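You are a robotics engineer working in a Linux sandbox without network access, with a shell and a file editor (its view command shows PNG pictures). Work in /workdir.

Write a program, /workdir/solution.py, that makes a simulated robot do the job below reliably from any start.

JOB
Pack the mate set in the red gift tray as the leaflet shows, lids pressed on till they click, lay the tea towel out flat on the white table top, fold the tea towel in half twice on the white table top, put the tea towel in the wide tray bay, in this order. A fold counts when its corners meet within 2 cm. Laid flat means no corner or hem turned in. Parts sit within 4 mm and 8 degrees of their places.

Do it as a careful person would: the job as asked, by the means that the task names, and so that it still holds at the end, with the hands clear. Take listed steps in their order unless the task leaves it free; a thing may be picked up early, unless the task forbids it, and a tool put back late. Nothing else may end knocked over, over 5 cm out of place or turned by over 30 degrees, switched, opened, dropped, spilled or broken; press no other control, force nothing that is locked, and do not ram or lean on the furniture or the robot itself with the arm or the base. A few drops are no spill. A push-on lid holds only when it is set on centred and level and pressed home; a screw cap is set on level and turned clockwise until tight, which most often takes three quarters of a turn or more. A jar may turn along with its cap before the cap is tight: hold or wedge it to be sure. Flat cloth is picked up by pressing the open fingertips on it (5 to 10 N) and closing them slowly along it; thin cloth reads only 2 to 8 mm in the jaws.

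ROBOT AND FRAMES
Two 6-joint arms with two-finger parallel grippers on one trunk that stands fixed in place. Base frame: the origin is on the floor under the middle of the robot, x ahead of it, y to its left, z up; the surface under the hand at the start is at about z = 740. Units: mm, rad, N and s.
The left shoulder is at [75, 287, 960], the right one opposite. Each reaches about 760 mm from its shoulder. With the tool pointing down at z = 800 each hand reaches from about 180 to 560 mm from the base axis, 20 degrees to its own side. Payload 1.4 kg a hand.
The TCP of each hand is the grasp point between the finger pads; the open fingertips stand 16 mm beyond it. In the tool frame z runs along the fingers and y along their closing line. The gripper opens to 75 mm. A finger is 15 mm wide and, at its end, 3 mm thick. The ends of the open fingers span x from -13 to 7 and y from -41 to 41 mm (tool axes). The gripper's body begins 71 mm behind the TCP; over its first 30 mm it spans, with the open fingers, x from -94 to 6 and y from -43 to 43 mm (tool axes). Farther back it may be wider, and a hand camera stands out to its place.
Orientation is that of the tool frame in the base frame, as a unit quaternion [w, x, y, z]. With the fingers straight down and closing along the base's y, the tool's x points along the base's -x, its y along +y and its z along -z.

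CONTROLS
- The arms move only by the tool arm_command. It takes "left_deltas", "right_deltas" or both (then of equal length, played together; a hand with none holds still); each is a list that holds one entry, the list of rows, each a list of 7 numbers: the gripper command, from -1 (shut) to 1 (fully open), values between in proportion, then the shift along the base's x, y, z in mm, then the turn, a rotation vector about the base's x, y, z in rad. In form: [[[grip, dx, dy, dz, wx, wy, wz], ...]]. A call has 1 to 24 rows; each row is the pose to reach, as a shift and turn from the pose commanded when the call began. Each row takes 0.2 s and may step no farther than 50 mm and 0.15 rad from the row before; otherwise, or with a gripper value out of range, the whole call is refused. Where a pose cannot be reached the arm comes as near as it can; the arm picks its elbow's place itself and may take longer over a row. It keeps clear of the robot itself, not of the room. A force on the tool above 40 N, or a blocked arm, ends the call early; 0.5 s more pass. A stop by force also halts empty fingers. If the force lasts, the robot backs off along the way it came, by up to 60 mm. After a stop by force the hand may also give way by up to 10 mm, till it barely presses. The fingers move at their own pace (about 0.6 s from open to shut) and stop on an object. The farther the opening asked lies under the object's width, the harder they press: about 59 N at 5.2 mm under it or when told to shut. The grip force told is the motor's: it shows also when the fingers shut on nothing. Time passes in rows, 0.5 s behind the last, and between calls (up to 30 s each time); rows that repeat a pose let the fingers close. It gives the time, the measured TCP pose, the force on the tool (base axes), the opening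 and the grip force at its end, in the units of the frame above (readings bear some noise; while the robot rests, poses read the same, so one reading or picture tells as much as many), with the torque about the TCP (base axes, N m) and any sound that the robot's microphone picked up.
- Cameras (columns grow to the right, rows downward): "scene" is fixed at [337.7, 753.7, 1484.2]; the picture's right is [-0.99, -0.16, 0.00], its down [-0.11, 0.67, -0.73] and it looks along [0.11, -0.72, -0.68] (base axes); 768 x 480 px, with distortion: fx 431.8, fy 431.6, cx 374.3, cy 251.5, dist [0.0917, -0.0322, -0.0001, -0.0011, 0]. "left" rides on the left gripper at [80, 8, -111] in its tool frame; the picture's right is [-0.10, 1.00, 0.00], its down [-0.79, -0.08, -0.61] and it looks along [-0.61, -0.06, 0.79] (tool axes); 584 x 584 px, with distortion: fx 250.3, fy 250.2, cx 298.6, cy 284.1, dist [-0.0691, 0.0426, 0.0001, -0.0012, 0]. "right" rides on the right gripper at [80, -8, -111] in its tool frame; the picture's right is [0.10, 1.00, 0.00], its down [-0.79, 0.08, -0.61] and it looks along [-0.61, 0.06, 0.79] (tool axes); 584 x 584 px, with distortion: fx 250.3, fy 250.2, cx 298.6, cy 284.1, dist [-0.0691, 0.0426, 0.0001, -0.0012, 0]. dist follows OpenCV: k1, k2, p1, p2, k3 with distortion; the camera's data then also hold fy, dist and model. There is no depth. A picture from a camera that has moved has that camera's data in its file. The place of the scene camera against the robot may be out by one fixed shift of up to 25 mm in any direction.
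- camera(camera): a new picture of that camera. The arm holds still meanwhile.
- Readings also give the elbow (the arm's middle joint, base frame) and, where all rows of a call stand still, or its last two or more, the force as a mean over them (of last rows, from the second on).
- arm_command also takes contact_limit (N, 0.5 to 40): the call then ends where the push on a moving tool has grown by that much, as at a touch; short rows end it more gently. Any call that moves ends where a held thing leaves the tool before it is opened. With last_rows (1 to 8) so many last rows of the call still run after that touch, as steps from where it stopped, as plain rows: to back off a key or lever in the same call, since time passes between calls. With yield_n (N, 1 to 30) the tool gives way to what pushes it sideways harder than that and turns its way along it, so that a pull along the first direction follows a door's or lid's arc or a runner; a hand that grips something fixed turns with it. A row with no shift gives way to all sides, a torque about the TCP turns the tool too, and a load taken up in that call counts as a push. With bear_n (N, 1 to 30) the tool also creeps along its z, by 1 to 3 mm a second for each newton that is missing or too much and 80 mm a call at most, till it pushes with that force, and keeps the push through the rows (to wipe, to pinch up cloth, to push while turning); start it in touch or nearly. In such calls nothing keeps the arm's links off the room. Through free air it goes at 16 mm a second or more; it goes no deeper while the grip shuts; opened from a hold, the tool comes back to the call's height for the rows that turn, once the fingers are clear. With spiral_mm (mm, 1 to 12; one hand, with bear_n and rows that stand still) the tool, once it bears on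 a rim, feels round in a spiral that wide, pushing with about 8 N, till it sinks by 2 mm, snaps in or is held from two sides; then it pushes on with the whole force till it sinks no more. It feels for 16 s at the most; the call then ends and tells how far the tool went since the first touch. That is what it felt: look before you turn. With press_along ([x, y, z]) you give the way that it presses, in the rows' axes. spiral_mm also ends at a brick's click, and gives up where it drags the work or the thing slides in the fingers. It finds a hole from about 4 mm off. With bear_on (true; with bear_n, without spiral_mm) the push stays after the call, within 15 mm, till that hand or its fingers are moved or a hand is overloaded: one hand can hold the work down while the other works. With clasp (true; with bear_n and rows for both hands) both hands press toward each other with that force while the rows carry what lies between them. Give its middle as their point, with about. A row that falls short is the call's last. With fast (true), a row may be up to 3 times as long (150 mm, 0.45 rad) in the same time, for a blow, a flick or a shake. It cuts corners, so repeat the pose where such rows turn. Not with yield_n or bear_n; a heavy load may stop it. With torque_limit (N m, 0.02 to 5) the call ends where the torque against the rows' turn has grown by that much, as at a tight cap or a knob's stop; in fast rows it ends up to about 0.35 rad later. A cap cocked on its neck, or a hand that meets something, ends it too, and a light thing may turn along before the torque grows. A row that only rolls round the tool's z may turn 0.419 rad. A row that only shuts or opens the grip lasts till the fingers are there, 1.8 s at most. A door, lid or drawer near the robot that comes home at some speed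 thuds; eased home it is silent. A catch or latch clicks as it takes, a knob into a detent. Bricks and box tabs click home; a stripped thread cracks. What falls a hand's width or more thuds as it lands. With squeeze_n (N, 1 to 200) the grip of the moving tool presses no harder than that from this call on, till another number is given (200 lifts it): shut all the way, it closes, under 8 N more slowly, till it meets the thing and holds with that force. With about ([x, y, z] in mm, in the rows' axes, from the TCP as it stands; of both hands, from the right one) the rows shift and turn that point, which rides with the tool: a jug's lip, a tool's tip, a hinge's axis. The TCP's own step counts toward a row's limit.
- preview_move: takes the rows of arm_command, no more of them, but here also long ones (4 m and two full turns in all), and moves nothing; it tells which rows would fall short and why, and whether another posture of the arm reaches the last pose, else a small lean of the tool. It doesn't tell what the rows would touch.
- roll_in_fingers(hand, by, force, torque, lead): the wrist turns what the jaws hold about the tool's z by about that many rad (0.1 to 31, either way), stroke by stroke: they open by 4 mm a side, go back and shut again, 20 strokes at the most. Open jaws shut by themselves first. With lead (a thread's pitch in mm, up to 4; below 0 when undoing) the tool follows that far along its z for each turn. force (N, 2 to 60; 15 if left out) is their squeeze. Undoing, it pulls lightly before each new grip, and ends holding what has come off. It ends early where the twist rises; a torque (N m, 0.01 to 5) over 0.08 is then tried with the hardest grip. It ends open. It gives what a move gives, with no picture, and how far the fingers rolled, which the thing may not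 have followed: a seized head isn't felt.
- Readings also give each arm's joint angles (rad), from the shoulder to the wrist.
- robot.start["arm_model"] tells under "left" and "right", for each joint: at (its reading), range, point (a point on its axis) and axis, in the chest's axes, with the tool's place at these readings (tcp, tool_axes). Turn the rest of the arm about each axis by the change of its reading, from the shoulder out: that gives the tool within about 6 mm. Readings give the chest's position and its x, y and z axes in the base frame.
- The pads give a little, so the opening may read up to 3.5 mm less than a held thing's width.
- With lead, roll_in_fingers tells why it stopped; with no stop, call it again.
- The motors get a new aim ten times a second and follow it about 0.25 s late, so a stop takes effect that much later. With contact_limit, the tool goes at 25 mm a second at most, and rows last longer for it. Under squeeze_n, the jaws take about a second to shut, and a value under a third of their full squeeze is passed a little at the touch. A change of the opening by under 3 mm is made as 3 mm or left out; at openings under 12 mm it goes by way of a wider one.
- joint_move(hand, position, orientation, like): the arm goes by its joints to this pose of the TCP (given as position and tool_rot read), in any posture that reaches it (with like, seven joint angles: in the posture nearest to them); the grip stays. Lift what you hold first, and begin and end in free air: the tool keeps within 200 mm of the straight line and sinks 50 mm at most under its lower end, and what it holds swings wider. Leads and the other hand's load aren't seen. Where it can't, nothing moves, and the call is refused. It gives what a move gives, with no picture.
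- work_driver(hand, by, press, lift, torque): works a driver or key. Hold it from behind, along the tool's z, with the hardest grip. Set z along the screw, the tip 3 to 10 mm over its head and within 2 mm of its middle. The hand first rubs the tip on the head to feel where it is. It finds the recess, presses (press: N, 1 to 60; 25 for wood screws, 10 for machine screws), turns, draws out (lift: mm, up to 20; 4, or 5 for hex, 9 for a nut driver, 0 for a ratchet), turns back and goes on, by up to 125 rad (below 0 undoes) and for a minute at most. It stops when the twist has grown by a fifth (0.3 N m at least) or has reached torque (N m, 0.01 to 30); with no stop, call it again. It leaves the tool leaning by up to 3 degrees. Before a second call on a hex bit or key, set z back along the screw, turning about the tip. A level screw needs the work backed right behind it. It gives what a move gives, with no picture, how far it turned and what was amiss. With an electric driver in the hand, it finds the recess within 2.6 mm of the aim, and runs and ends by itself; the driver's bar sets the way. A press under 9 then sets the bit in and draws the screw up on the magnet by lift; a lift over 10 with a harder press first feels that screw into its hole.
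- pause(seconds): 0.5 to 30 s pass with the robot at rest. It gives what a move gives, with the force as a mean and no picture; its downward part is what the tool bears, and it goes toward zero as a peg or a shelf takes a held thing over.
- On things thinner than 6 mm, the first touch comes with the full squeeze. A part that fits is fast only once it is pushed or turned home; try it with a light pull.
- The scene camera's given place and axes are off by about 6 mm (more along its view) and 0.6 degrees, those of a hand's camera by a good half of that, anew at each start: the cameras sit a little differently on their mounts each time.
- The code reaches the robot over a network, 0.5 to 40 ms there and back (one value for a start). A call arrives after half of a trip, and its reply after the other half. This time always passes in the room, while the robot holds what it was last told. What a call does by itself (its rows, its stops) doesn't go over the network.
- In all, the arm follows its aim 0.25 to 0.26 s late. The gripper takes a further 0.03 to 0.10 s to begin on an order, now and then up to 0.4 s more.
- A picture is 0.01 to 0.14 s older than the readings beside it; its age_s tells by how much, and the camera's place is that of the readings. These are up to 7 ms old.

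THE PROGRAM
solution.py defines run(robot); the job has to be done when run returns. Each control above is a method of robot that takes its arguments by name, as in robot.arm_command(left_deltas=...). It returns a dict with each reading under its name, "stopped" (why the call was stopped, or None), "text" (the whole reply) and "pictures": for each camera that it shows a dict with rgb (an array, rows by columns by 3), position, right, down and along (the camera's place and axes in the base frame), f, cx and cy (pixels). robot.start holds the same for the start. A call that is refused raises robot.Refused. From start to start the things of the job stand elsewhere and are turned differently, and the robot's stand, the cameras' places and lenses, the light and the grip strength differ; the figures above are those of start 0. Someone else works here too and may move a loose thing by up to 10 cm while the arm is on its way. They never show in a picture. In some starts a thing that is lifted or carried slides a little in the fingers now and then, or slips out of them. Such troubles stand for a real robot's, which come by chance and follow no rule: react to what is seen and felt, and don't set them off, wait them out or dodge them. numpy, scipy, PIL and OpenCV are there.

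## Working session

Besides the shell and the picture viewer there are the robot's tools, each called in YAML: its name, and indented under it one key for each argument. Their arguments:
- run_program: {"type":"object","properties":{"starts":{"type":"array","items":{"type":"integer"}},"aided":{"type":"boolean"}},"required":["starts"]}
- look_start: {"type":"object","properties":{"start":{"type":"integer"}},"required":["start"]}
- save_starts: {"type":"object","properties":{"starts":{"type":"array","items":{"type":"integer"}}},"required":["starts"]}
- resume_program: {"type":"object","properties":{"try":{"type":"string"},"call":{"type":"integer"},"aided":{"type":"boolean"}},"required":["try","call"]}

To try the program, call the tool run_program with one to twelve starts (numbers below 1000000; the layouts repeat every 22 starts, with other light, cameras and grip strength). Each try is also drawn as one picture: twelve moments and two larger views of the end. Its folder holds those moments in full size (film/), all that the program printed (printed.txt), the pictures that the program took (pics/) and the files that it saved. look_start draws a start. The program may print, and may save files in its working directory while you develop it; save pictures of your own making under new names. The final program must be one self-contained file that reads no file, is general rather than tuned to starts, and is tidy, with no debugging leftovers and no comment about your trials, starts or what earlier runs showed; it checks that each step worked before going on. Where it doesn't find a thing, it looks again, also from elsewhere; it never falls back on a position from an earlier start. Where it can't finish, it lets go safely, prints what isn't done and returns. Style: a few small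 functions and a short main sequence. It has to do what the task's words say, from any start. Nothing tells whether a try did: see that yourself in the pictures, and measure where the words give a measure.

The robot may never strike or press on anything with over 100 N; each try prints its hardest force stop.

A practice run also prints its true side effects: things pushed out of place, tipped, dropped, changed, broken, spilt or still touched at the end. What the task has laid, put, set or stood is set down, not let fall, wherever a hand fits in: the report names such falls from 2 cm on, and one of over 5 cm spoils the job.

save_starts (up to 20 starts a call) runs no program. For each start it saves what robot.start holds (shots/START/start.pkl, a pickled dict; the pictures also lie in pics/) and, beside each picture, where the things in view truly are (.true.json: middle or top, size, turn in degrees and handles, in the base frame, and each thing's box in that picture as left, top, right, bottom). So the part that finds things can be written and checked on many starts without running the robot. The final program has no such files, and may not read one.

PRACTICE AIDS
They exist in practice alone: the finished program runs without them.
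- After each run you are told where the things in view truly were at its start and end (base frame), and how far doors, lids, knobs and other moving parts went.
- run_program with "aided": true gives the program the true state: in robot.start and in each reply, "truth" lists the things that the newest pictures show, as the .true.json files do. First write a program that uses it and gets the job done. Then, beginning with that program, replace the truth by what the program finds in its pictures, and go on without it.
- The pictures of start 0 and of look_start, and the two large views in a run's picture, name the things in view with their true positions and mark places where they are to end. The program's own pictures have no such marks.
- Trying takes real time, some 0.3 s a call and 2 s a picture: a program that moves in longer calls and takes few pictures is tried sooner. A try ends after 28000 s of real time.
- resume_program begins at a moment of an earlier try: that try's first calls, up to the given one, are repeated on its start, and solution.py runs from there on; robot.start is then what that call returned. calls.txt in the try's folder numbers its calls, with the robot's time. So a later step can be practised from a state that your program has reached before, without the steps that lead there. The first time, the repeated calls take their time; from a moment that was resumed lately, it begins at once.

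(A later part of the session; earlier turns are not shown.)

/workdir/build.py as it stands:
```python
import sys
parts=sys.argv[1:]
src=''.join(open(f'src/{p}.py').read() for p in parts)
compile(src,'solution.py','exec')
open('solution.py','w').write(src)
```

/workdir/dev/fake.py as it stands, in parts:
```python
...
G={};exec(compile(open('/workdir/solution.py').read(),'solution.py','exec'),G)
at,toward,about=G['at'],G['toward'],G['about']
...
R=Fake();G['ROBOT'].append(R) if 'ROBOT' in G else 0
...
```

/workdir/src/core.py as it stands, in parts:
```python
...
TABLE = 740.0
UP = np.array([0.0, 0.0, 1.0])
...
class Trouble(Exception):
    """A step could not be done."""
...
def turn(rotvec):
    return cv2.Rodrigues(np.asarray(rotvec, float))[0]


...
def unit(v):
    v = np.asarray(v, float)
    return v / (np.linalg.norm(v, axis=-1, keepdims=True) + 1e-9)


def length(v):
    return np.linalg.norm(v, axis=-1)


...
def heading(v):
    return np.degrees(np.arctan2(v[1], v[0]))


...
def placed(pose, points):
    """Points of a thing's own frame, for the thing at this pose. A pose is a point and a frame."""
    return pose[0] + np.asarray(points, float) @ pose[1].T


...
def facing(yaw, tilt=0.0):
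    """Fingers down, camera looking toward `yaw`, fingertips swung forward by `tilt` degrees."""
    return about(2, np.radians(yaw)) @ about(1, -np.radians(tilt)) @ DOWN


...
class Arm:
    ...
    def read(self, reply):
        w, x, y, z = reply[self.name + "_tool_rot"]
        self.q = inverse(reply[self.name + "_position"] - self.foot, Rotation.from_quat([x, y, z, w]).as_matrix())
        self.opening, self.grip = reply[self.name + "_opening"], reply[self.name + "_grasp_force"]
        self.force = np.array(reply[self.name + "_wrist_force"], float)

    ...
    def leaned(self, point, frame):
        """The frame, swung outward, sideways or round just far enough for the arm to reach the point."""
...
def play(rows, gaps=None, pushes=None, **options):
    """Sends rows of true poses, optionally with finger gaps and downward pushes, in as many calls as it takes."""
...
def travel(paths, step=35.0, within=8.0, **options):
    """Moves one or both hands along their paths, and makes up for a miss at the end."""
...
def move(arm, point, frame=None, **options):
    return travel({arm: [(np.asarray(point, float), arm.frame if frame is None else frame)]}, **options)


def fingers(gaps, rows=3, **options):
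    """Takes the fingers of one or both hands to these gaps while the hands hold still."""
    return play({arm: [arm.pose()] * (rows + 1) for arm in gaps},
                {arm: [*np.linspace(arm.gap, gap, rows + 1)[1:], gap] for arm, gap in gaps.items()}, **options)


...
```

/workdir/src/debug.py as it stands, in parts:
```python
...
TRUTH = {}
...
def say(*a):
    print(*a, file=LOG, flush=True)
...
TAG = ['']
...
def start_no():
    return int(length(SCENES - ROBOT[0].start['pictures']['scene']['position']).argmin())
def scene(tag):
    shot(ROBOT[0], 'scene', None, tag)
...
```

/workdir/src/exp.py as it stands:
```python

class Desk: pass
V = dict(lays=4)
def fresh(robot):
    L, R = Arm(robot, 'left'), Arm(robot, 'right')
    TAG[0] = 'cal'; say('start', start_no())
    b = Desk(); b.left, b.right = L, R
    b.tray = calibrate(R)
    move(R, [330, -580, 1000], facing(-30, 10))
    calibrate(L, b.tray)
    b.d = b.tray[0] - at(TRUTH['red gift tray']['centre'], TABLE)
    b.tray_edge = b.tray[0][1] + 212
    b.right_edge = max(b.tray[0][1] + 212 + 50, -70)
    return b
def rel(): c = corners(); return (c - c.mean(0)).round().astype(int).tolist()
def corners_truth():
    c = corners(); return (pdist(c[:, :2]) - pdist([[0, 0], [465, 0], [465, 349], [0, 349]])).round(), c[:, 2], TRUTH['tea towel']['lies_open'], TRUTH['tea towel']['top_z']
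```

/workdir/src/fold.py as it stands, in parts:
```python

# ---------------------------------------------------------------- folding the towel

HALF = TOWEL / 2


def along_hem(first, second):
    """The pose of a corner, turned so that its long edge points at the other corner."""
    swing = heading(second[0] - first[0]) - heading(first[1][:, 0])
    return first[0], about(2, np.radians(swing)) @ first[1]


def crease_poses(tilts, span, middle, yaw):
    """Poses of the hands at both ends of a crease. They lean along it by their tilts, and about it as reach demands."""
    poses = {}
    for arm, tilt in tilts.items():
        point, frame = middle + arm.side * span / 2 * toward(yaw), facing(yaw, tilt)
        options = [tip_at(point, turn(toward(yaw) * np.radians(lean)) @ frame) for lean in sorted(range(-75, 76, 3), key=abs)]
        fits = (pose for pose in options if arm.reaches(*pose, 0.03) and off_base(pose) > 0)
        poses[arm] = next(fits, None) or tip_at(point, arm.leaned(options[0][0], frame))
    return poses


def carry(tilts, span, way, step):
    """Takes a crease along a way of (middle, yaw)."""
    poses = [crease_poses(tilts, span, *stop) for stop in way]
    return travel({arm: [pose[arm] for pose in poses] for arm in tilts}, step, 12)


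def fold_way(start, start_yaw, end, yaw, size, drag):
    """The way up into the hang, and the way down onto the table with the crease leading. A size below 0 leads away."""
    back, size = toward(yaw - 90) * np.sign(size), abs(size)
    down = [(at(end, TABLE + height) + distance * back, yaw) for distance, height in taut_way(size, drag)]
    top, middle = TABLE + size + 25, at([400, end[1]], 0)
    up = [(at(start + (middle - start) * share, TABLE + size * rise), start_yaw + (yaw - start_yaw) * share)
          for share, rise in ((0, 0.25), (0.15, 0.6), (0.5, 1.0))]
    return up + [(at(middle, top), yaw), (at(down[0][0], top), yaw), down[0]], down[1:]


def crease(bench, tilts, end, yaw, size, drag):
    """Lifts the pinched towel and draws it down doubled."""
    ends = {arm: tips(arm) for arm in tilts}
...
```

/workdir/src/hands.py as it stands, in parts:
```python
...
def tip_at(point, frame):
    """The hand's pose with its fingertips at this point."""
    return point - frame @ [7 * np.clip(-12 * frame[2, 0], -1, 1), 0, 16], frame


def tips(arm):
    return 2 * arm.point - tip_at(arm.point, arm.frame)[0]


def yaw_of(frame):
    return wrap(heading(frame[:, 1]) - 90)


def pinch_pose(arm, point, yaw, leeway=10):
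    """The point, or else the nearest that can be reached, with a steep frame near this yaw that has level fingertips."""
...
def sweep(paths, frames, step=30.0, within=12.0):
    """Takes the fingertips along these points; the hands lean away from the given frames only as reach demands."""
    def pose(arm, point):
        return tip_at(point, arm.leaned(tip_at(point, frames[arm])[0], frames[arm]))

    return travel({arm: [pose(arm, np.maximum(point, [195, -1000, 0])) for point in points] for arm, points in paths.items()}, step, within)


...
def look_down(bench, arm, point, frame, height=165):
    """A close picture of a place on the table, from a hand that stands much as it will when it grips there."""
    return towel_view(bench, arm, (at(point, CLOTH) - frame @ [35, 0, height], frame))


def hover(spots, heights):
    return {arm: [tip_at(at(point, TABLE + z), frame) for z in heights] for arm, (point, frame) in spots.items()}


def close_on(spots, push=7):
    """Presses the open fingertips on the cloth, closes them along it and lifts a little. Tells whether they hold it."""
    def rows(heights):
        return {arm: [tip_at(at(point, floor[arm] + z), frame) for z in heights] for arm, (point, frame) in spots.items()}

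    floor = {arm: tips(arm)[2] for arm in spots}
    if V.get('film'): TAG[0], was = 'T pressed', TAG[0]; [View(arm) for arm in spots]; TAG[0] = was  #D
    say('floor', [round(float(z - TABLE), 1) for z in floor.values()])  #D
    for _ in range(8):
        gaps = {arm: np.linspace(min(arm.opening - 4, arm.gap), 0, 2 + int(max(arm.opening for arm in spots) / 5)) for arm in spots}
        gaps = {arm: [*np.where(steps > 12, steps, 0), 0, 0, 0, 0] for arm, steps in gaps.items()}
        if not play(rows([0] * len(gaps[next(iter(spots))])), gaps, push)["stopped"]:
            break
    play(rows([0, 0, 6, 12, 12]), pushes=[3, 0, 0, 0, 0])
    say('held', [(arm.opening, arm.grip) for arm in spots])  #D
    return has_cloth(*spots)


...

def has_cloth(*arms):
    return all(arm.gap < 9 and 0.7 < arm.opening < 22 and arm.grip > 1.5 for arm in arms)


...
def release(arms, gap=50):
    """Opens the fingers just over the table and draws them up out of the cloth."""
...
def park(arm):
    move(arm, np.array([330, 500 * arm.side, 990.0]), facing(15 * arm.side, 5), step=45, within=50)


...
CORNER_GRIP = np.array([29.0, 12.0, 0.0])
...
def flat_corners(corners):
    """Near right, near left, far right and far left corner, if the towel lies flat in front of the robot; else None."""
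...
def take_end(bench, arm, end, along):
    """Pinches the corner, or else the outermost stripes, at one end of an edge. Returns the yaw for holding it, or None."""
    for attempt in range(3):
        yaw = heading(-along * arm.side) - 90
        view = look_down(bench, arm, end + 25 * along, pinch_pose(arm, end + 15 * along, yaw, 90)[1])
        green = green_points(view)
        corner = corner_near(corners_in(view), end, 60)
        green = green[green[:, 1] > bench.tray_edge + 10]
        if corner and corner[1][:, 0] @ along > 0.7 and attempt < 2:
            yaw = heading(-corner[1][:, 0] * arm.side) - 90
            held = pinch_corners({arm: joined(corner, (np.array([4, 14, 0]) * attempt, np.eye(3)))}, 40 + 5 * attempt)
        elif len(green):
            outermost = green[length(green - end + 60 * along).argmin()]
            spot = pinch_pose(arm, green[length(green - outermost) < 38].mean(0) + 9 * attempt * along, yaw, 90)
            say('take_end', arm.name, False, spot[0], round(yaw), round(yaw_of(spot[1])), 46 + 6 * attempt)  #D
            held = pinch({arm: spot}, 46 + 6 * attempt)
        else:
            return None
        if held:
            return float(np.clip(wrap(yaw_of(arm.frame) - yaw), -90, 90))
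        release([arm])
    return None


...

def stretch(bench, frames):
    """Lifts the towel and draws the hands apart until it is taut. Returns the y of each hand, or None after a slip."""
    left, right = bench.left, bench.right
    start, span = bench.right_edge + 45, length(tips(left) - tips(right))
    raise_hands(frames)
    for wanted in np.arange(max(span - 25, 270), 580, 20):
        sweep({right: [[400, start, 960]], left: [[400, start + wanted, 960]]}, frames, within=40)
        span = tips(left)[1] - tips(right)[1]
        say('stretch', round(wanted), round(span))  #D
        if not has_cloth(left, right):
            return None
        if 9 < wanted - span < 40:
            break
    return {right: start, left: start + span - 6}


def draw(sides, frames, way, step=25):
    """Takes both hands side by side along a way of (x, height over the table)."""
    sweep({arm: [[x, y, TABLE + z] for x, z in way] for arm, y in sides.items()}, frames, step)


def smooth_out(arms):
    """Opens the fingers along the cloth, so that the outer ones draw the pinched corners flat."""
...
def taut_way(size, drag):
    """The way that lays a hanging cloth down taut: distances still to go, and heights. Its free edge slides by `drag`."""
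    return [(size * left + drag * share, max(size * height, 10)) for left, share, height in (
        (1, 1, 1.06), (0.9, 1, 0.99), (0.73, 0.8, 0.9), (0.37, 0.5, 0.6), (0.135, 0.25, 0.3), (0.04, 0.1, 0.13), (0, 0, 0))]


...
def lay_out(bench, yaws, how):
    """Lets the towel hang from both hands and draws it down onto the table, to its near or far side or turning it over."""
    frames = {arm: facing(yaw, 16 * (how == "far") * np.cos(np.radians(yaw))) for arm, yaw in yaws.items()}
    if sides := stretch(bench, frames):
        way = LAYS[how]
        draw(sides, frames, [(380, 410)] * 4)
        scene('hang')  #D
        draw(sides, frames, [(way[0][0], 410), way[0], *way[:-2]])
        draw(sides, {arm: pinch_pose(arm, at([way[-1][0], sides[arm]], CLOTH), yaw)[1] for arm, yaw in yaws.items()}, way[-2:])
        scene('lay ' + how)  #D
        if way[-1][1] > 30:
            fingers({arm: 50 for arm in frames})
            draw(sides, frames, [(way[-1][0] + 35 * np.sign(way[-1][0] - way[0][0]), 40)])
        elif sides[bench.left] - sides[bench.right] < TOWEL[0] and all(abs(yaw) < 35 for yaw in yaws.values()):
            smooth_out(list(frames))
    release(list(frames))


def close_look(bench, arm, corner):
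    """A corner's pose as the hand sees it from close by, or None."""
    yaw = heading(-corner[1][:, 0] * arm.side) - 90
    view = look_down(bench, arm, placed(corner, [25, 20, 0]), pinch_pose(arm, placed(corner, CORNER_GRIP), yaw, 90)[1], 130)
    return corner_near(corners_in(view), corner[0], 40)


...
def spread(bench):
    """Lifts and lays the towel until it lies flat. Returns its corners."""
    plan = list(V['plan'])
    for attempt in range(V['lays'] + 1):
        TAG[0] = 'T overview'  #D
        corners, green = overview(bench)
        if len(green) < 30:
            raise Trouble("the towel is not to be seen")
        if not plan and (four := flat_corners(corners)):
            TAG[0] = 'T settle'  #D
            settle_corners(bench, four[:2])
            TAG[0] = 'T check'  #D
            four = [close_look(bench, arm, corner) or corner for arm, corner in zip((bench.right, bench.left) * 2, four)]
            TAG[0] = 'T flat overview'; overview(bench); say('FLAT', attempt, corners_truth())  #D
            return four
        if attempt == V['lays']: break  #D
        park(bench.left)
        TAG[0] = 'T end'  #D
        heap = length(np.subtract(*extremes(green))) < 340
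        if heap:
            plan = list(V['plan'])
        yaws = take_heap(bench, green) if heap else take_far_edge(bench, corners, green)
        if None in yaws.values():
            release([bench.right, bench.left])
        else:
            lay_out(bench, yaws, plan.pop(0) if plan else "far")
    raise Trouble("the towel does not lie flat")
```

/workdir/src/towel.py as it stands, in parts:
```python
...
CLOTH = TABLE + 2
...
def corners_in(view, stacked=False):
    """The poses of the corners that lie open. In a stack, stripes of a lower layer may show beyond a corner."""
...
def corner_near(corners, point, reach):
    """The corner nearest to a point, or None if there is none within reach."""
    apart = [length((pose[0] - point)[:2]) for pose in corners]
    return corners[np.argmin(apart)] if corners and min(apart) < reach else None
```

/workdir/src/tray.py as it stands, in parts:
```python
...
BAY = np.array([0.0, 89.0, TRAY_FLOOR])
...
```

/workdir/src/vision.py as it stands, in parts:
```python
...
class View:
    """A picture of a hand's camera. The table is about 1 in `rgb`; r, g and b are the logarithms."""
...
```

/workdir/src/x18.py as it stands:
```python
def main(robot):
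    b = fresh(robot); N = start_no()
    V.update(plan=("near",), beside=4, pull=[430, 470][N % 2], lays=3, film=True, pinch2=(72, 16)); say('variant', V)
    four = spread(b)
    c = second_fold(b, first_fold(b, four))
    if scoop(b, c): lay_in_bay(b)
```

View /workdir/v/a.png

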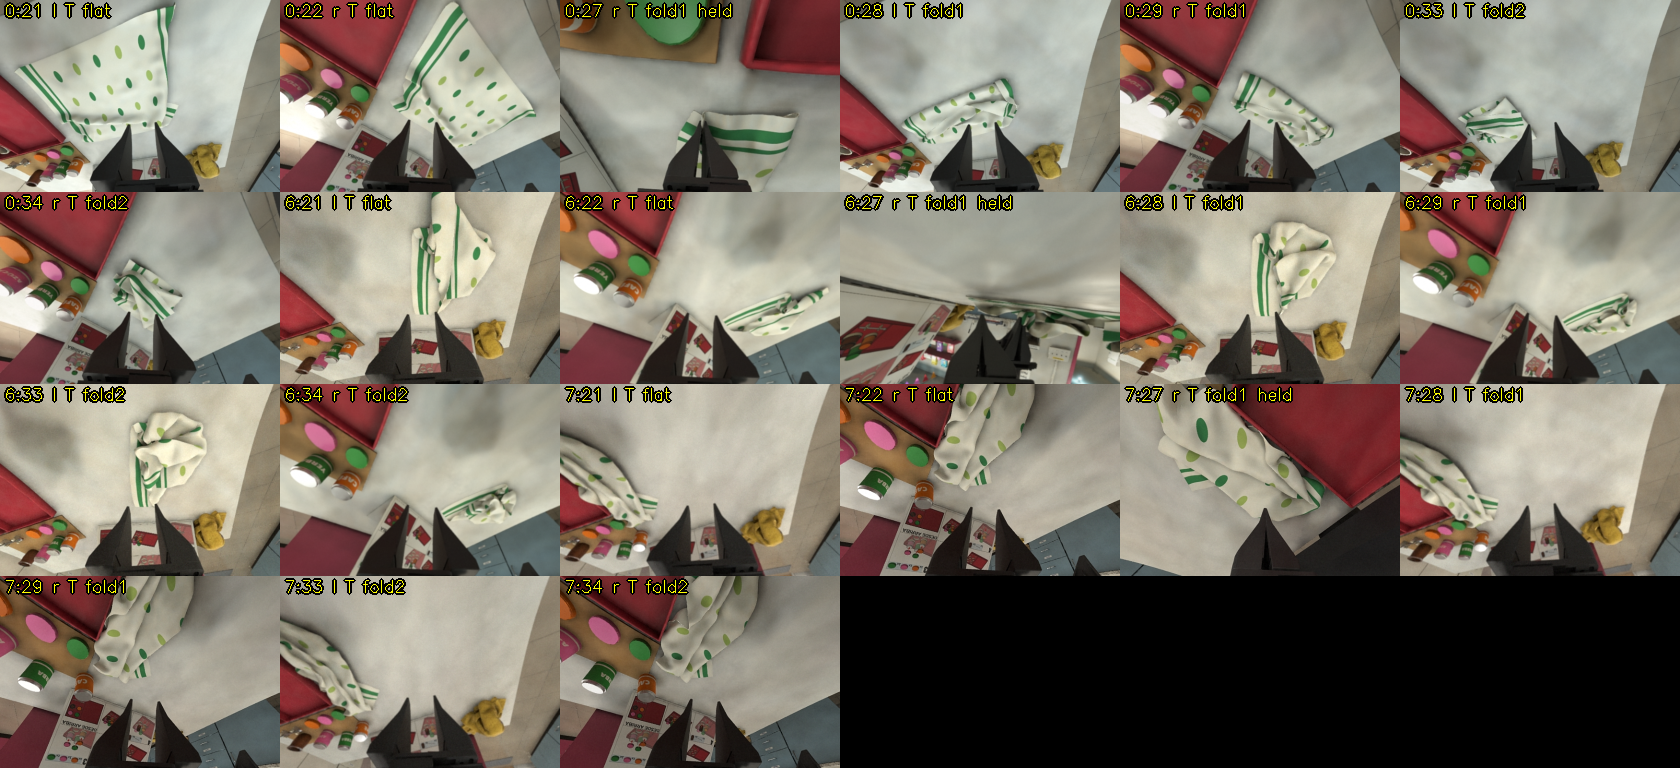

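```bash
cd /workdir; cp src/fold.py src/fold_v3.py; cp src/hands.py src/hands_v3.py; python3 - <<'E'
s=open('src/hands.py').read()
a=s.index('def close_on('); b=s.index('def has_cloth')
new='''def close_on(spots, push=7, inward=None):
    """Closes the fingertips along the cloth that they press on, and lifts a little. The inward finger, if told, stays."""
    def rows(way):
        return {arm: [tip_at(at(point + (inward[arm] * shut / 2 if inward else 0), floor[arm] + z), frame) for shut, z in way]
                for arm, (point, frame) in spots.items()}

    floor, start = {arm: tips(arm)[2] for arm in spots}, max(arm.gap for arm in spots)
    if V.get('film'): TAG[0], was = 'T pressed', TAG[0]; [View(arm) for arm in spots]; TAG[0] = was  #D
    say('floor', [round(float(z - TABLE), 1) for z in floor.values()])  #D
    for _ in range(8):
        gap = min(max(arm.opening for arm in spots) - 4, start)
        gaps = np.r_[np.linspace(gap, 0, 3 + int(gap / 5)), 0, 0, 0, 0]
        if not play(rows([(start - gap, 0) for gap in gaps]), {arm: np.where(gaps > 12, gaps, 0) for arm in spots}, push)["stopped"]:
            break
    play(rows([(start, z) for z in (0, 0, 6, 12, 12)]), pushes=[3, 0, 0, 0, 0])
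    say('held', [(arm.opening, arm.grip) for arm in spots])  #D
    return has_cloth(*spots)


def pinch(spots, gap, push=7, above=80, inward=None):
    """Comes down on these spots, each a point and a frame, with the fingers this far open, and pinches the cloth."""
    for arm in spots:
        arm.gap = gap
    travel(hover(spots, [above, 25]), 40, 4)
    play(hover(spots, [16, 8, 3, 2, 2, 2]), pushes=[0, 0, 0, 2, 4, 5])
    return close_on(spots, push, inward)


def pinch_corners(corners, gap=42):
    """Pinches corners. The fingers come from within and open there, so that they first lay over what stands up."""
    def rows(way):
        return {arm: [tip_at(at(point + corners[arm][1] @ [x, y, 0], TABLE + z), frame) for x, y, z in way]
                for arm, (point, frame) in spots.items()}

    spots = {arm: pinch_pose(arm, placed(pose, CORNER_GRIP), heading(-pose[1][:, 0] * arm.side) - 90, 90) for arm, pose in corners.items()}
    for arm in spots:
        arm.gap = 13
        say('take_end', arm.name, True, spots[arm][0], 0, round(yaw_of(spots[arm][1])), gap)  #D
    travel(rows([(22, 55, 75), (22, 52, 20)]), 40, 5)
    way = [(21, 38, 16), (20, 24, 14), (18, 10, 13), (16, 0, 12), (11, 0, 12), (5, 0, 12), *[(0, 0, z) for z in (12, 12, 7, 3, 2, 2, 2)]]
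    gaps = [13] * 4 + [22, 32] + [gap] * 7
    play(rows(way), {arm: gaps for arm in spots}, [0] * 10 + [2, 4, 5])
    return close_on(spots, inward={arm: pose[1][:, 0] for arm, pose in corners.items()})


'''
s=s[:a]+new+s[b:]
s=s.replace("40 + 5 * attempt)","42 + 10 * attempt)").replace("np.array([4, 14, 0]) * attempt","np.array([2, 10, 0]) * attempt")
s=s.replace('''def stretch(bench, frames):''','''def stretch(bench, frames, start):''').replace('''    start, span = bench.right_edge + 45, length(tips(left) - tips(right))''','''    span = length(tips(left) - tips(right))''')
s=s.replace("if sides := stretch(bench, frames):","if sides := stretch(bench, frames, bench.right_edge + 45):")
a=s.index("        if not plan and (four := flat_corners(corners)):"); b=s.index("        if attempt == V['lays']")
s=s[:a]+'''        say('STATE', attempt, corners_truth())  #D
        if not plan and (four := flat_corners(corners) or V.get('cheat') and true_four(bench, attempt)):
            say('FLAT', attempt)  #D
            return four
'''+s[b:]
open('src/hands.py','w').write(s)

open('src/fold.py','w').write('''

# ---------------------------------------------------------------- folding the towel

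OPEN_EDGE = 300.0
PINCHED = np.array([50.0, 12.0, 0.0])


def seen_corner(view, point, stacked=False):
    corner = corner_near(corners_in(view, stacked), point, 60)
    true = true_corner(point, stacked)  #D
    say('seen', corner and corner[0], corner and round(heading(corner[1][:, 0])), 'true', true[0])  #D
    return corner or true


def curl_edges(bench, two):
    """Pinches and smooths the short edges near the far corners. Turned over, they stand up there and let a finger under."""
    spots, inward = {}, {}
    for arm, corner in zip((bench.right, bench.left), two):
        corner = close_look(bench, arm, corner) or corner
        spots[arm], inward[arm] = pinch_pose(arm, placed(corner, [29, V['v'], 0]), heading(-corner[1][:, 0] * arm.side) - 90), corner[1][:, 0]
    pinch(spots, 42, inward=inward)
    smooth_out(list(spots))
    release(list(spots))


def first_fold(bench, four):
    """Lifts the near corners, lays the far half down on its face and draws the near half over it. Returns the top corners."""
    arms = [bench.right, bench.left]
    TAG[0] = 'T near'  #D
    if V['grip'] == 'flat':
        curl_edges(bench, four[2:])
    corners = {arm: close_look(bench, arm, corner) or corner for arm, corner in zip(arms, four)}
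    frames = {arm: facing(0) for arm in arms}
    if not pinch_corners(corners) or not (sides := stretch(bench, frames, bench.tray_edge + 150)):
        raise Trouble("the towel's corners could not be pinched")
    way = (80, 410), (80, 410), (-20, 410), (-20, 355), (-20, 355), (-20, 355), (13, 332), (74, 301), (201, 201), (215, 160), (160, 160)
    draw(sides, frames, [(OPEN_EDGE + x, z) for x, z in way])
    scene('fold1 top')  #D
    draw(sides, {arm: facing(0, -10) for arm in arms}, [(OPEN_EDGE + 110, 142), (OPEN_EDGE + 75, 120)], 15)
    TAG[0] = 'T fold1 aim'  #D
    lower = [seen_corner(View(arm), at([OPEN_EDGE, sides[arm] + 50 * arm.side], CLOTH)) for arm in arms]
    goals = [placed(corner, PINCHED) for corner in lower]
    along, span = unit(goals[1] - goals[0]), sides[arms[1]] - sides[arms[0]]
    back = np.cross(along, UP)
    sweep({arm: [at(sum(goals) / 2 + arm.side * span / 2 * along + x * back, TABLE + z) for x, z in ((35, 85), (8, 35), (0, 12))] for arm in arms},
          {arm: facing(heading(back)) for arm in arms}, 15, 4)
    TAG[0] = 'T fold1 laid'; View(arms[0]); View(arms[1]); say('RESULT laid', span, length(goals[1] - goals[0]).round(), pairs())  #D
    smooth_out(arms)
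    release(arms)
    TAG[0] = 'T fold1 done'  #D
    tops = [seen_corner(look_down(bench, arm, placed(corner, [35, 50, 0]), facing(0), 150), corner[0], True) for arm, corner in zip(arms, lower)]
    say('RESULT fold1', pairs(), TRUTH['tea towel']['top_z'])  #D
    return tops


def scoop(arm, edge, inward, lean=40):
    """Slides one finger under an edge and grips it. Tells whether that worked."""
    frame = turn(np.cross(inward, UP) * np.radians(lean)) @ facing(heading(-inward * arm.side) - 90)
    across = inward * np.cos(np.radians(lean)) + UP * np.sin(np.radians(lean))

    def rows(way):
        return {arm: [tip_at(at(edge + x * inward, floor + z) + (gap / 2 + 3) * across, frame) for x, z, gap in way]}

    arm.gap, floor = 44, TABLE
    travel(rows([(-25, 80, 44), (-25, 15, 44)]), 35, 4)
    play(rows([(-25, z, 44) for z in (8, 3, 0, 0, 0)]), pushes=[0, 0, 2, 4, 4])
    floor = (tips(arm) - 25 * across)[2]
    play(rows([(x, 0.3, 44) for x in (-25, -20, -12, -4, 4, 12, 20, 26, 26, 26)]), pushes=1)
    TAG[0] = 'T scooped'; View(arm); say('floor', floor - TABLE)  #D
    gaps = np.r_[np.linspace(40, 4, 8), 0, 0, 0, 0]
    play(rows([(24, 1, gap) for gap in gaps]), {arm: np.where(gaps > 12, gaps, 0)})
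    fingers({arm: 0})
    return has_cloth(arm)


def take_layers(arm, corner):
    """Grips all layers of a short edge. Returns how far from the edge the fingertips hold them."""
    inward, edge = corner[1][:, 0], placed(corner, [0, V['v'], 0])
    frame = pinch_pose(arm, edge, heading(-inward * arm.side) - 90)[1]
    before = corners()  #D
    if V['grip'] == 'flat':
        held = scoop(arm, edge, inward)
    elif V['grip'] == 'push':
        held = pinch({arm: (edge + 20 * inward, turn(np.cross(inward, UP) * np.radians(3)) @ frame)}, 62, 10, inward={arm: inward})
    else:
        held = pinch({arm: (edge + 29 * inward, frame)}, 44, 16, inward={arm: inward})
    TAG[0] = 'T layers'; View(arm); say('LAYERS', arm.opening, arm.grip, (corners() - before).tolist())  #D
    if not held:
        raise Trouble("the towel's end could not be gripped")
    return 23 if V['grip'] == 'flat' else 50


def second_fold(bench, tops):
    """Takes the left end of the strip and lays it on the right end. Returns the top corner."""
    arm, flat = bench.left, V['grip'] == 'flat'
    park(bench.right)
    inset = take_layers(arm, tops[1])
    start, along = tips(arm), unit(tops[1][0] - tops[0][0])
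    back = np.cross(along, UP)

    def arc(goal, back, angles):
        poses = []
        for angle in np.radians(angles):
            point = at(start + (goal - start) * (1 - np.cos(angle)) / 2, TABLE + 12 + 0.8 * (230 - inset) * np.sin(angle))
            frame = turn(back * flat * np.radians(-40 + 60 * angle / np.pi)) @ facing(heading(back))
            poses.append(tip_at(point, arm.leaned(tip_at(point, frame)[0], frame)))
        return {arm: poses}

    travel(arc(placed(tops[0], [inset, V['v'], 0]), back, (15, 30, 45, 60)), 15, 20)
    scene('fold2 up')  #D
    travel(arc(placed(tops[0], [inset, V['v'], 0]), back, (75, 90, 105, 120)), 15, 20)
    TAG[0] = 'T fold2 aim'; scene('fold2 top')  #D
    lower = seen_corner(View(arm), tops[0][0], True)
    goal, outward = placed(lower, [inset, V['v'], 0]), -lower[1][:, 0]
    travel(arc(goal, lower[1][:, 1], (135, 150, 165)), 15, 20)
    TAG[0] = 'T fold2 down'; View(arm)  #D
    travel(arc(goal, lower[1][:, 1], (180,)), 15, 4)
    TAG[0] = 'T fold2 laid'; View(arm); scene('fold2 laid'); say('RESULT laid', pairs())  #D
    if flat:
        fingers({arm: 30})
        travel({arm: [(arm.point + x * outward + z * UP, arm.frame) for x, z in ((25, 12), (35, 70))]}, 15, 20)
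    else:
        fingers({arm: 50})
        TAG[0] = 'T fold2 open'; View(arm)  #D
        play({arm: [tip_at(at(goal + x * outward, TABLE + z), arm.frame) for x, z in ((10, 14), (22, 14), (34, 14), (46, 13), (56, 11), (64, 8), (68, 5), (68, 5), (68, 20))]})
        release([arm])
    TAG[0] = 'T fold2 done'  #D
    look_down(bench, arm, placed(lower, [90, 80, 0]), facing(0), 190)  #D
    park(arm)
    top = seen_corner(look_down(bench, bench.right, placed(lower, [35, 50, 0]), facing(0), 150), lower[0], True)
    say('RESULT fold2', pairs(), TRUTH['tea towel']['top_z'], TRUTH['tea towel']['lies_open'])  #D
    return top


def lay_in_bay(bench, top):
    """Lifts the folded towel by its open end and draws it down into the bay."""
    arm, bay, flat = bench.right, placed(bench.tray, BAY), V['grip'] == 'flat'
    inset = take_layers(arm, top)
    start, upright = tips(arm), {arm: facing(90)}
    sweep({arm: [start + [0, 15, 60]]}, {arm: arm.frame}, 20)
    sweep({arm: [start + [0, 60, 160], start + [0, 60, 270]]}, {arm: facing(0)}, 20)
    way = [[bay[0] + 110 - inset - distance, bay[1], TABLE + 10 + height] for distance, height in taut_way(220 - inset, 20)]
    sweep({arm: [[380, bay[1] + 60, 1020], at(way[0], 1020), way[0], way[0]]}, upright, 20)
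    scene('bay hang'); say('RESULT bayhang', pairs())  #D
    sweep({arm: way[1:4]}, upright, 15)
    sweep({arm: way[4:]}, {arm: about(1, np.radians(20 * flat)) @ upright[arm]}, 15)
    TAG[0] = 'T bay laid'; View(arm); say('RESULT baylaid', pairs())  #D
    fingers({arm: 30 if flat else 50})
    if flat:
        move(arm, arm.point + [20, 0, 15])
    release([arm], 30)
    TAG[0] = 'T bay done'; look_down(bench, arm, bay, facing(0), 230); say('RESULT bay', pairs(), TRUTH['tea towel']['top_z'], corners().mean(0) + bench.d - bay)  #D
''')
open('src/exp.py','a').write('''def pairs():
    c = corners(); return ' '.join(f"{i}{j}:{(c[i] - c[j]).astype(int).tolist()}" for i, j in ((0, 3), (1, 2), (3, 2))).replace(', ', ',') + f' max {pdist(c).max():.0f}'
BENCH = []
def true_corner(point, stacked):
    c = corners() + BENCH[0].d; near = [p for p in c if length((p - point)[:2]) < 70] or [point]
    p = max(near, key=lambda p: p[2]) if stacked else min(near, key=lambda p: p[2]); right = p[1] < BENCH[0].tray_edge + 330
    return at(p, CLOTH), about(2, np.radians(90 if right else -90)) @ about(0, np.pi * right)
def true_four(b, attempt):
    miss, _, lies, _ = corners_truth()
    if lies < 0.93 or np.abs(miss).max() > (60 if attempt > 1 else 15): return None
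    c = corners() + b.d; c = c[np.argsort(c[:, 0])]; c = [*sorted(c[:2], key=lambda p: p[1]), *sorted(c[2:], key=lambda p: p[1])]
    return [(at(p, CLOTH), about(2, np.radians(90 if k % 2 == 0 else -90)) @ about(0, np.pi * (k in (0, 3)))) for k, p in enumerate(c)]
''')
open('src/x19.py','w').write('''def main(robot):
    b = fresh(robot); BENCH.append(b); N = start_no() // 22
    V.update(plan=("near",), beside=4, pull=440, lays=2, cheat=True, grip=['flat', 'push', 'ridge', 'flat'][N], v=[80, 80, 80, 58][N]); say('variant', V)
    lay_in_bay(b, second_fold(b, first_fold(b, spread(b))))
''')
E
python3 build.py core vision tray towel hands fold debug exp x19; cat dev/fake.py; sed -n '/^class View/,/^def /p' src/vision.py
```

```text
"""a crude stand-in robot for dry runs of the towel code"""
import sys,pickle,numpy as np,cv2,os
from scipy.spatial.transform import Rotation as Ro
os.chdir('/tmp')
G={};exec(compile(open('/workdir/solution.py').read(),'solution.py','exec'),G)
at,toward,about=G['at'],G['toward'],G['about']
class Fake:
    class Refused(Exception):pass
    def __init__(s):
        s.start=pickle.load(open('/workdir/shots/0/start.pkl','rb'));s.st={k:v for k,v in s.start.items()};s.t=0;s.calls=0
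        s.mount={n:G['joined'](G['undone'](s.pose(n)),G['camera_pose'](s.start['pictures'][n])) for n in('left','right')}
        s.towel=(at([208,-70],742),about(2,np.pi/2)@about(0,np.pi));s.size=(460,345);s.rays={}
    def pose(s,n):
        w,x,y,z=s.st[n+'_tool_rot'];return np.array(s.st[n+'_position'],float),Ro.from_quat([x,y,z,w]).as_matrix()
    def reply(s):
        s.calls+=1;c=[G['placed'](s.towel,p).tolist() for p in([0,0,0],[460,0,0],[460,345,0],[0,345,0])]
        return dict(s.st,time_s=s.t,stopped=None,text='',truth=[dict(name='tea towel',own_corners=c,lies_open=1,top_z=745),dict(name='red gift tray',centre=[360,-390,757])])
    def arm_command(s,**k):
        for n in('left','right'):
            if n+'_deltas' in k:
                rows=np.array(k[n+'_deltas'][0]);assert 1<=len(rows)<=24 and np.isfinite(rows).all()
                p,f=s.pose(n);r=rows[-1];x,y,z,w=Ro.from_matrix(G['turn'](r[4:])@f).as_quat()
                s.st[n+'_position']=p+r[1:4];s.st[n+'_tool_rot']=[w,x,y,z];s.st[n+'_opening']=max(2,(r[0]+1)*37.5);s.st[n+'_grasp_force']=50*(r[0]<-.9)
        s.t+=.5+.2*len(rows);return s.reply()
    def camera(s,camera):
        P=dict(s.start['pictures'][camera])
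        if camera!='scene':
            p,f=G['joined'](s.pose(camera),s.mount[camera]);P.update(position=p,right=f[:,0],down=f[:,1],along=f[:,2])
            if camera not in s.rays:
                uv=np.stack(np.meshgrid(np.arange(584.),np.arange(584.)),-1).reshape(-1,1,2)
                s.rays[camera]=np.c_[cv2.undistortPoints(uv,np.array([[P['f'],0,P['cx']],[0,P['fy'],P['cy']],[0,0,1]]),np.array(P['dist'],float))[:,0],np.ones(len(uv))]
            d=s.rays[camera]@f.T;g=p+d*(742-p[2])/np.minimum(d[:,2:],-.01);x,y,_=G['placed'](G['undone'](s.towel),g).T
            on=(x>0)&(x<s.size[0])&(y>0)&(y<s.size[1]);e=np.minimum(x,460-x)
            gr=((e>18.6)&(e<34.6))|((e>46)&(e<53))|((e>80)&((((x-101.5+32.125)%64.25-32.125)/8.2)**2+(((y-48+41.5)%83-41.5)/15.8)**2<1))
            im=np.full((len(g),3),185,np.uint8);im[on]=200;im[on&gr]=(50,120,70);P['rgb']=im.reshape(584,584,3)
        return dict(s.reply(),pictures={camera:P})
R=Fake();G['ROBOT'].append(R) if 'ROBOT' in G else 0
class B:pass
b=B();b.left,b.right=G['Arm'](R,'left'),G['Arm'](R,'right');b.tray=np.array([360.,-390,740]),np.eye(3);b.tray_edge=-178;b.right_edge=-70;b.d=np.zeros(3)
class View:
    """A picture of a hand's camera. The table is about 1 in `rgb`; r, g and b are the logarithms."""

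    def __init__(self, arm):
        reply = arm.robot.camera(camera=arm.name)
        picture = reply["pictures"][arm.name]
        point, frame = joined(camera_pose(picture), undone(arm.mount))
        arm.q = inverse(point - arm.foot, frame)
        keep(reply, arm.name, arm)  #D
        self.arm, self.q, self.eye, self.hand = arm, arm.q, arm.eye(), arm.pose()
        self.lens = np.array([[picture["f"], 0, picture["cx"]], [0, picture["fy"], picture["cy"]], [0, 0, 1]])
        self.distortion = np.array(picture["dist"], float)
        self.rgb = cv2.GaussianBlur(np.array(picture["rgb"], np.float32), (0, 0), 0.8) / np.float32(arm.white)
        self.r, self.g, self.b = np.moveaxis(np.log(self.rgb + 0.02), 2, 0)
        self.free = self.beside_hand()

    def beside_hand(self):
        """Mask of the pixels that the hand does not cover."""
        covered = np.zeros(self.r.shape, np.uint8)
        for side in (1, -1):
            inside, outside = finger_edges(side, self.arm.opening)
            root = [outside[-1] + (outside[-1] - outside[-2]) * 1.2, inside[-1] + [0, 0, -20]]
            shape = self.project(placed(self.hand, np.vstack([inside[::-1], outside, root])))
            cv2.fillPoly(covered, [np.int32(shape)], 1)
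        covered = cv2.dilate(covered, np.ones((7, 7)))
        covered[366:, 90:500] = covered[430:] = 1
        return np.pad(1 - covered[3:-3, 3:-3], 3)

    def project(self, points):
        local = placed(undone(self.eye), points)
        flat = local[..., :2] / np.maximum(local[..., 2:], 1.0)
        square = np.minimum((flat ** 2).sum(-1, keepdims=True), 4)
        k1, k2, p1, p2, _ = self.distortion
        bent = flat * (1 + k1 * square + k2 * square ** 2 + 2 * (flat @ [[p2], [p1]])) + square * [p2, p1]
        return bent * self.lens.diagonal()[:2] + self.lens[:2, 2]

    def ground(self, pixels, z=TABLE):
        """The points at height z that these pixels show."""
        flat = cv2.undistortPoints(np.array(pixels, float).reshape(-1, 1, 2), self.lens, self.distortion)[:, 0]
        rays = np.c_[flat, np.ones(len(flat))] @ self.eye[1].T
        return self.eye[0] + rays * (z - self.eye[0][2]) / np.minimum(rays[:, 2:], -0.05)

    def tint(self, weights):
        return weights[0] * self.r + weights[1] * self.g + weights[2] * self.b

    def hide(self, points):
        """Leaves out the part of the picture that the hull of these points covers."""
        ahead = points[placed(undone(self.eye), points)[:, 2] > 15]
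        if len(ahead):
            cv2.fillConvexPoly(self.free, cv2.convexHull(np.int32(self.project(ahead))), 0)

    def shows(self, points):
        return sample(self.free, self.project(points), 0) > 0


def sample(layer, pixels, order=1):
```

```bash
cd /workdir/dev; cat > dry3.py <<'E'
from fake import *
G['BENCH'].append(b)
for grip in ('flat','push'):
    G['V'].update(plan=(),beside=4,pull=440,lays=2,cheat=True,grip=grip,v=80);G['TAG'][0]='T'
    R.towel=(at([208,-70],742),about(2,np.pi/2)@about(0,np.pi));R.size=(460,345)
    four=G['spread'](b);print([f[0] for f in four],R.t)
    old=G['stretch']
    def stretch(*a):
        r=old(*a);R.towel=(at([300,-78],742),about(2,np.pi/2)@about(0,np.pi));R.size=(460,172);return r
    G['stretch']=stretch
    t=G['first_fold'](b,four);print([f[0] for f in t],R.t);G['stretch']=old
    c=G['second_fold'](b,t);print(c[0],R.t);G['lay_in_bay'](b,c);print(R.t,R.calls)
E
timeout 500 python3 dry3.py 2>&1 | tail -12; grep -E "^  t" /tmp/log.txt | awk '{print}' | tail -42 | cut -c1-120
```

```text
[array([207.8, -69.9, 742. ]), array([208. , 389.9, 742. ]), array([552. , -70.1, 742. ]), array([552.3, 390.3, 742. ])] 7.8999999999999995
[array([299.8, -77.5, 745. ]), array([300. , 588.4, 742. ])] 85.59999999999998
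[300.  -77.5 745. ] 128.0
171.10000000000008 121
[array([207.7, -69.9, 742. ]), array([208.3, 390.1, 742. ]), array([554.1, -69.6, 742. ]), array([552.7, 390.1, 742. ])] 179.20000000000007
[array([299.8, -77.5, 745. ]), array([300. , 585.8, 742. ])] 234.80000000000018
[300.  -77.4 745. ] 275.2000000000002
315.8000000000001 225
  t232.6 r4 r n8 [319.  -53.8 874.5] e [3.5 2.9 3.1] [ 0.6 -0.7  0. ] F [ 0.  -0.2  0.3] op 56.0  
  t232.6 r4 l n8 [310.9 563.  874.1] e [0.8 0.8 3.8] [ 0.1 -0.1 -0. ] F [-1.1  1.  -0.7] op 56.0  
  t233.7 r4 r n3 [384.9 -42.9 892. ] e [ 0.2 -4.  -8. ] [-0.8  1.   0.2] F [ 0.  -0.2  0.3] op 75.0  
  t234.8 r4 l n3 [385.  550.8 892. ] e [-0.  -3.5 -7.8] [-0.6  1.2  0.2] F [-1.1  1.  -0.7] op 75.0  
  t237.7 r4 r n12 [ 330. -500.  990.] e [-1.2  1.9  1.8] [ 1.  -0.3  0.1] F [ 0.  -0.2  0.3] op 75.0  
  t239.2 r4 l n5 [380.  566.7 781. ] e [-4.   1.1 -4.1] [-0.2 -0.  -0.2] F [-1.1  1.  -0.7] op 62.0  
  t240.1 r4 l n2 [380.  566.7 781. ] e [ 2.7 -0.   4. ] [0.6 0.4 0.2] F [-1.1  1.  -0.7] op 62.0  
  t241.0 r4 l n2 [380.  566.7 781. ] e [-1.4  1.  -0.8] [-0.3 -0.7 -0.2] F [-1.1  1.  -0.7] op 62.0  
  t242.7 r4 l n6 [380.  566.7 758. ] e [ -0.1  -8.  -13.7] [-1.5  0.1 -0.5] F [-1.1  1.  -0.7] op 62.0  
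  t246.8 r4 l n18 [380.  535.7 744.4] e [  0.   -8.4 -15.5] [-1.2 -0.4  0. ] F [-1.1  1.  -0.7] op 2  
  t248.3 r4 l n5 [380.  535.7 756.4] e [ 4.5  5.  12.7] [ 1.4 -0.7  0.6] F [-1.1  1.  -0.7] op 2  
  t252.0 r4 l n16 [382.7 398.2 892.7] e [-0.5 -0.3  8.2] [0.9 0.1 0.2] F [-1.1  1.  -0.7] op 2  
  t256.7 r4 l n21 [380.9 114.3 892.7] e [ 2.3 -0.8 -3.1] [-0.3  0.2  0. ] F [-1.1  1.  -0.7] op 2  
  t259.6 r4 l n12 [380.1 -16.4 805.3] e [ 2.4  0.  -2.7] [ 0.2 -1.  -0. ] F [-1.1  1.  -0.7] op 2  
  t260.9 r4 l n4 [380. -26. 768.] e [-1.6 -1.2  0.1] [-0.5  0.5 -0. ] F [-1.1  1.  -0.7] op 2  
  t262.2 r4 l n4 [378.4 -27.2 768.1] e [ 0. -0.  0.] [-0. -0. -0.] F [-1.1  1.  -0.7] op 50.0  
  t264.5 r4 l n9 [379.3 -93.9 776. ] e [-1.7  1.3 13.1] [-0.5 -0.5 -0. ] F [-1.1  1.  -0.7] op 50.0  
  t265.8 r4 l n4 [377.6 -92.6 789.1] e [0. 0. 0.] [-0.  0. -0.] F [-1.1  1.  -0.7] op 50.0  
  t267.9 r4 l n8 [382.4 -89.9 919.7] e [ 0.2  5.9 -4.4] [ 0.5  0.4 -0.2] F [-1.1  1.  -0.7] op 50.0  
  t269.2 r4 l n4 [415.2  14.  932. ] e [ 0.3  1.3 -1.2] [ 0.5 -0.3  0.1] F [-1.1  1.  -0.7] op 75.0  
  t272.3 r5 l n13 [330. 500. 990.] e [ 0.9 -3.6 -4.5] [-0.9  0.2 -0.1] F [-1.1  1.  -0.7] op 75.0  
  t275.2 r5 r n12 [385.  -40.9 892. ] e [-1.9  2.7 -1.6] [-0.6  0.4 -0.2] F [ 0.  -0.2  0.3] op 75.0  
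  t276.7 r5 r n5 [380.  -58.4 781. ] e [-0.5 -4.5 -3.5] [0.  0.  0.2] F [ 0.  -0.2  0.3] op 62.0  
  t277.6 r5 r n2 [380.  -58.4 781. ] e [1.  3.3 3.4] [-0.3 -0.3 -0.2] F [ 0.  -0.2  0.3] op 62.0  
  t278.5 r5 r n2 [380.  -58.4 781. ] e [ 0.8 -3.6 -1.1] [ 0.2 -0.3  0.2] F [ 0.  -0.2  0.3] op 62.0  
  t280.2 r5 r n6 [380.  -58.4 758. ] e [ -3.5  -7.1 -13.1] [-2.7 -0.3  0.6] F [ 0.  -0.2  0.3] op 62.0  
  t284.3 r5 r n18 [380.1 -27.4 744.9] e [ -4.3 -15.1 -24.9] [-5.2 -0.4  0.1] F [ 0.  -0.2  0.3] op 2  
  t285.8 r5 r n5 [380.1 -27.4 756.9] e [ 5.9  4.3 12.7] [ 0.8 -1.1 -0.6] F [ 0.  -0.2  0.3] op 2  
  t287.3 r5 r n5 [385.9  -8.  829.6] e [ 3.7  4.7 13. ] [ 0.3 -1.5 -0.3] F [ 0.  -0.2  0.3] op 2  
  t288.2 r5 r n2 [385.9  -8.  829.6] e [ -1.3  -5.8 -14.6] [-1.   1.2  0.2] F [ 0.  -0.2  0.3] op 2  
  t289.1 r5 r n2 [385.9  -8.  829.6] e [ 1.8  6.1 14.4] [ 0.9 -1.2 -0.2] F [ 0.  -0.2  0.3] op 2  
  t290.0 r5 r n2 [385.9  -8.  829.6] e [ -1.3  -5.8 -14.6] [-1.   1.2  0.2] F [ 0.  -0.2  0.3] op 2  
  t293.3 r5 r n14 [ 387.4   33.7 1040.2] e [ 0.9  0.3 15. ] [ 0.9 -1.3 -0. ] F [ 0.  -0.2  0.3] op 2  
  t294.2 r5 r n2 [ 387.4   33.7 1040.2] e [ 1.3  1.3 -3.8] [-0.   0.1 -0.1] F [ 0.  -0.2  0.3] op 2  
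  t299.5 r5 r n33 [ 259.7 -287.5 1035.6] e [-4.  -0.3 -5. ] [-0.7 -0.4 -0.4] F [ 0.  -0.2  0.3] op 2  
  t301.8 r5 r n33 [ 230.  -301.   946.2] e [ 3.1  1.6 -2.8] [0.6 0.4 0.2] F [ 0.  -0.2  0.3] op 2  
  t304.7 r5 r n12 [ 347.1 -301.   868. ] e [ 4.8 -1.6  3.3] [-0.5 -1.1  0. ] F [ 0.  -0.2  0.3] op 2  
  t307.2 r5 r n10 [ 420. -301.  776.] e [-0.8  1.5 -1.8] [0.6 0.1 0. ] F [ 0.  -0.2  0.3] op 2  
  t308.5 r5 r n4 [ 419.2 -299.5  774.2] e [0. 0. 0.] [ 0. -0. -0.] F [ 0.  -0.2  0.3] op 50.0  
  t309.8 r5 r n4 [ 419.2 -299.5  774.2] e [-0.  0.  0.] [ 0. -0.  0.] F [ 0.  -0.2  0.3] op 50.0  
  t311.9 r5 r n8 [ 419.2 -299.5  904.2] e [-2.1 -0.2  7.3] [ 0.  -0.3  0. ] F [ 0.  -0.2  0.3] op 50.0  
  t315.8 r5 r n17 [ 395. -301.  972.] e [-1.3 -1.7 -0.2] [ 0.3 -0.2 -0.7] F [ 0.  -0.2  0.3] op 75.0  
```

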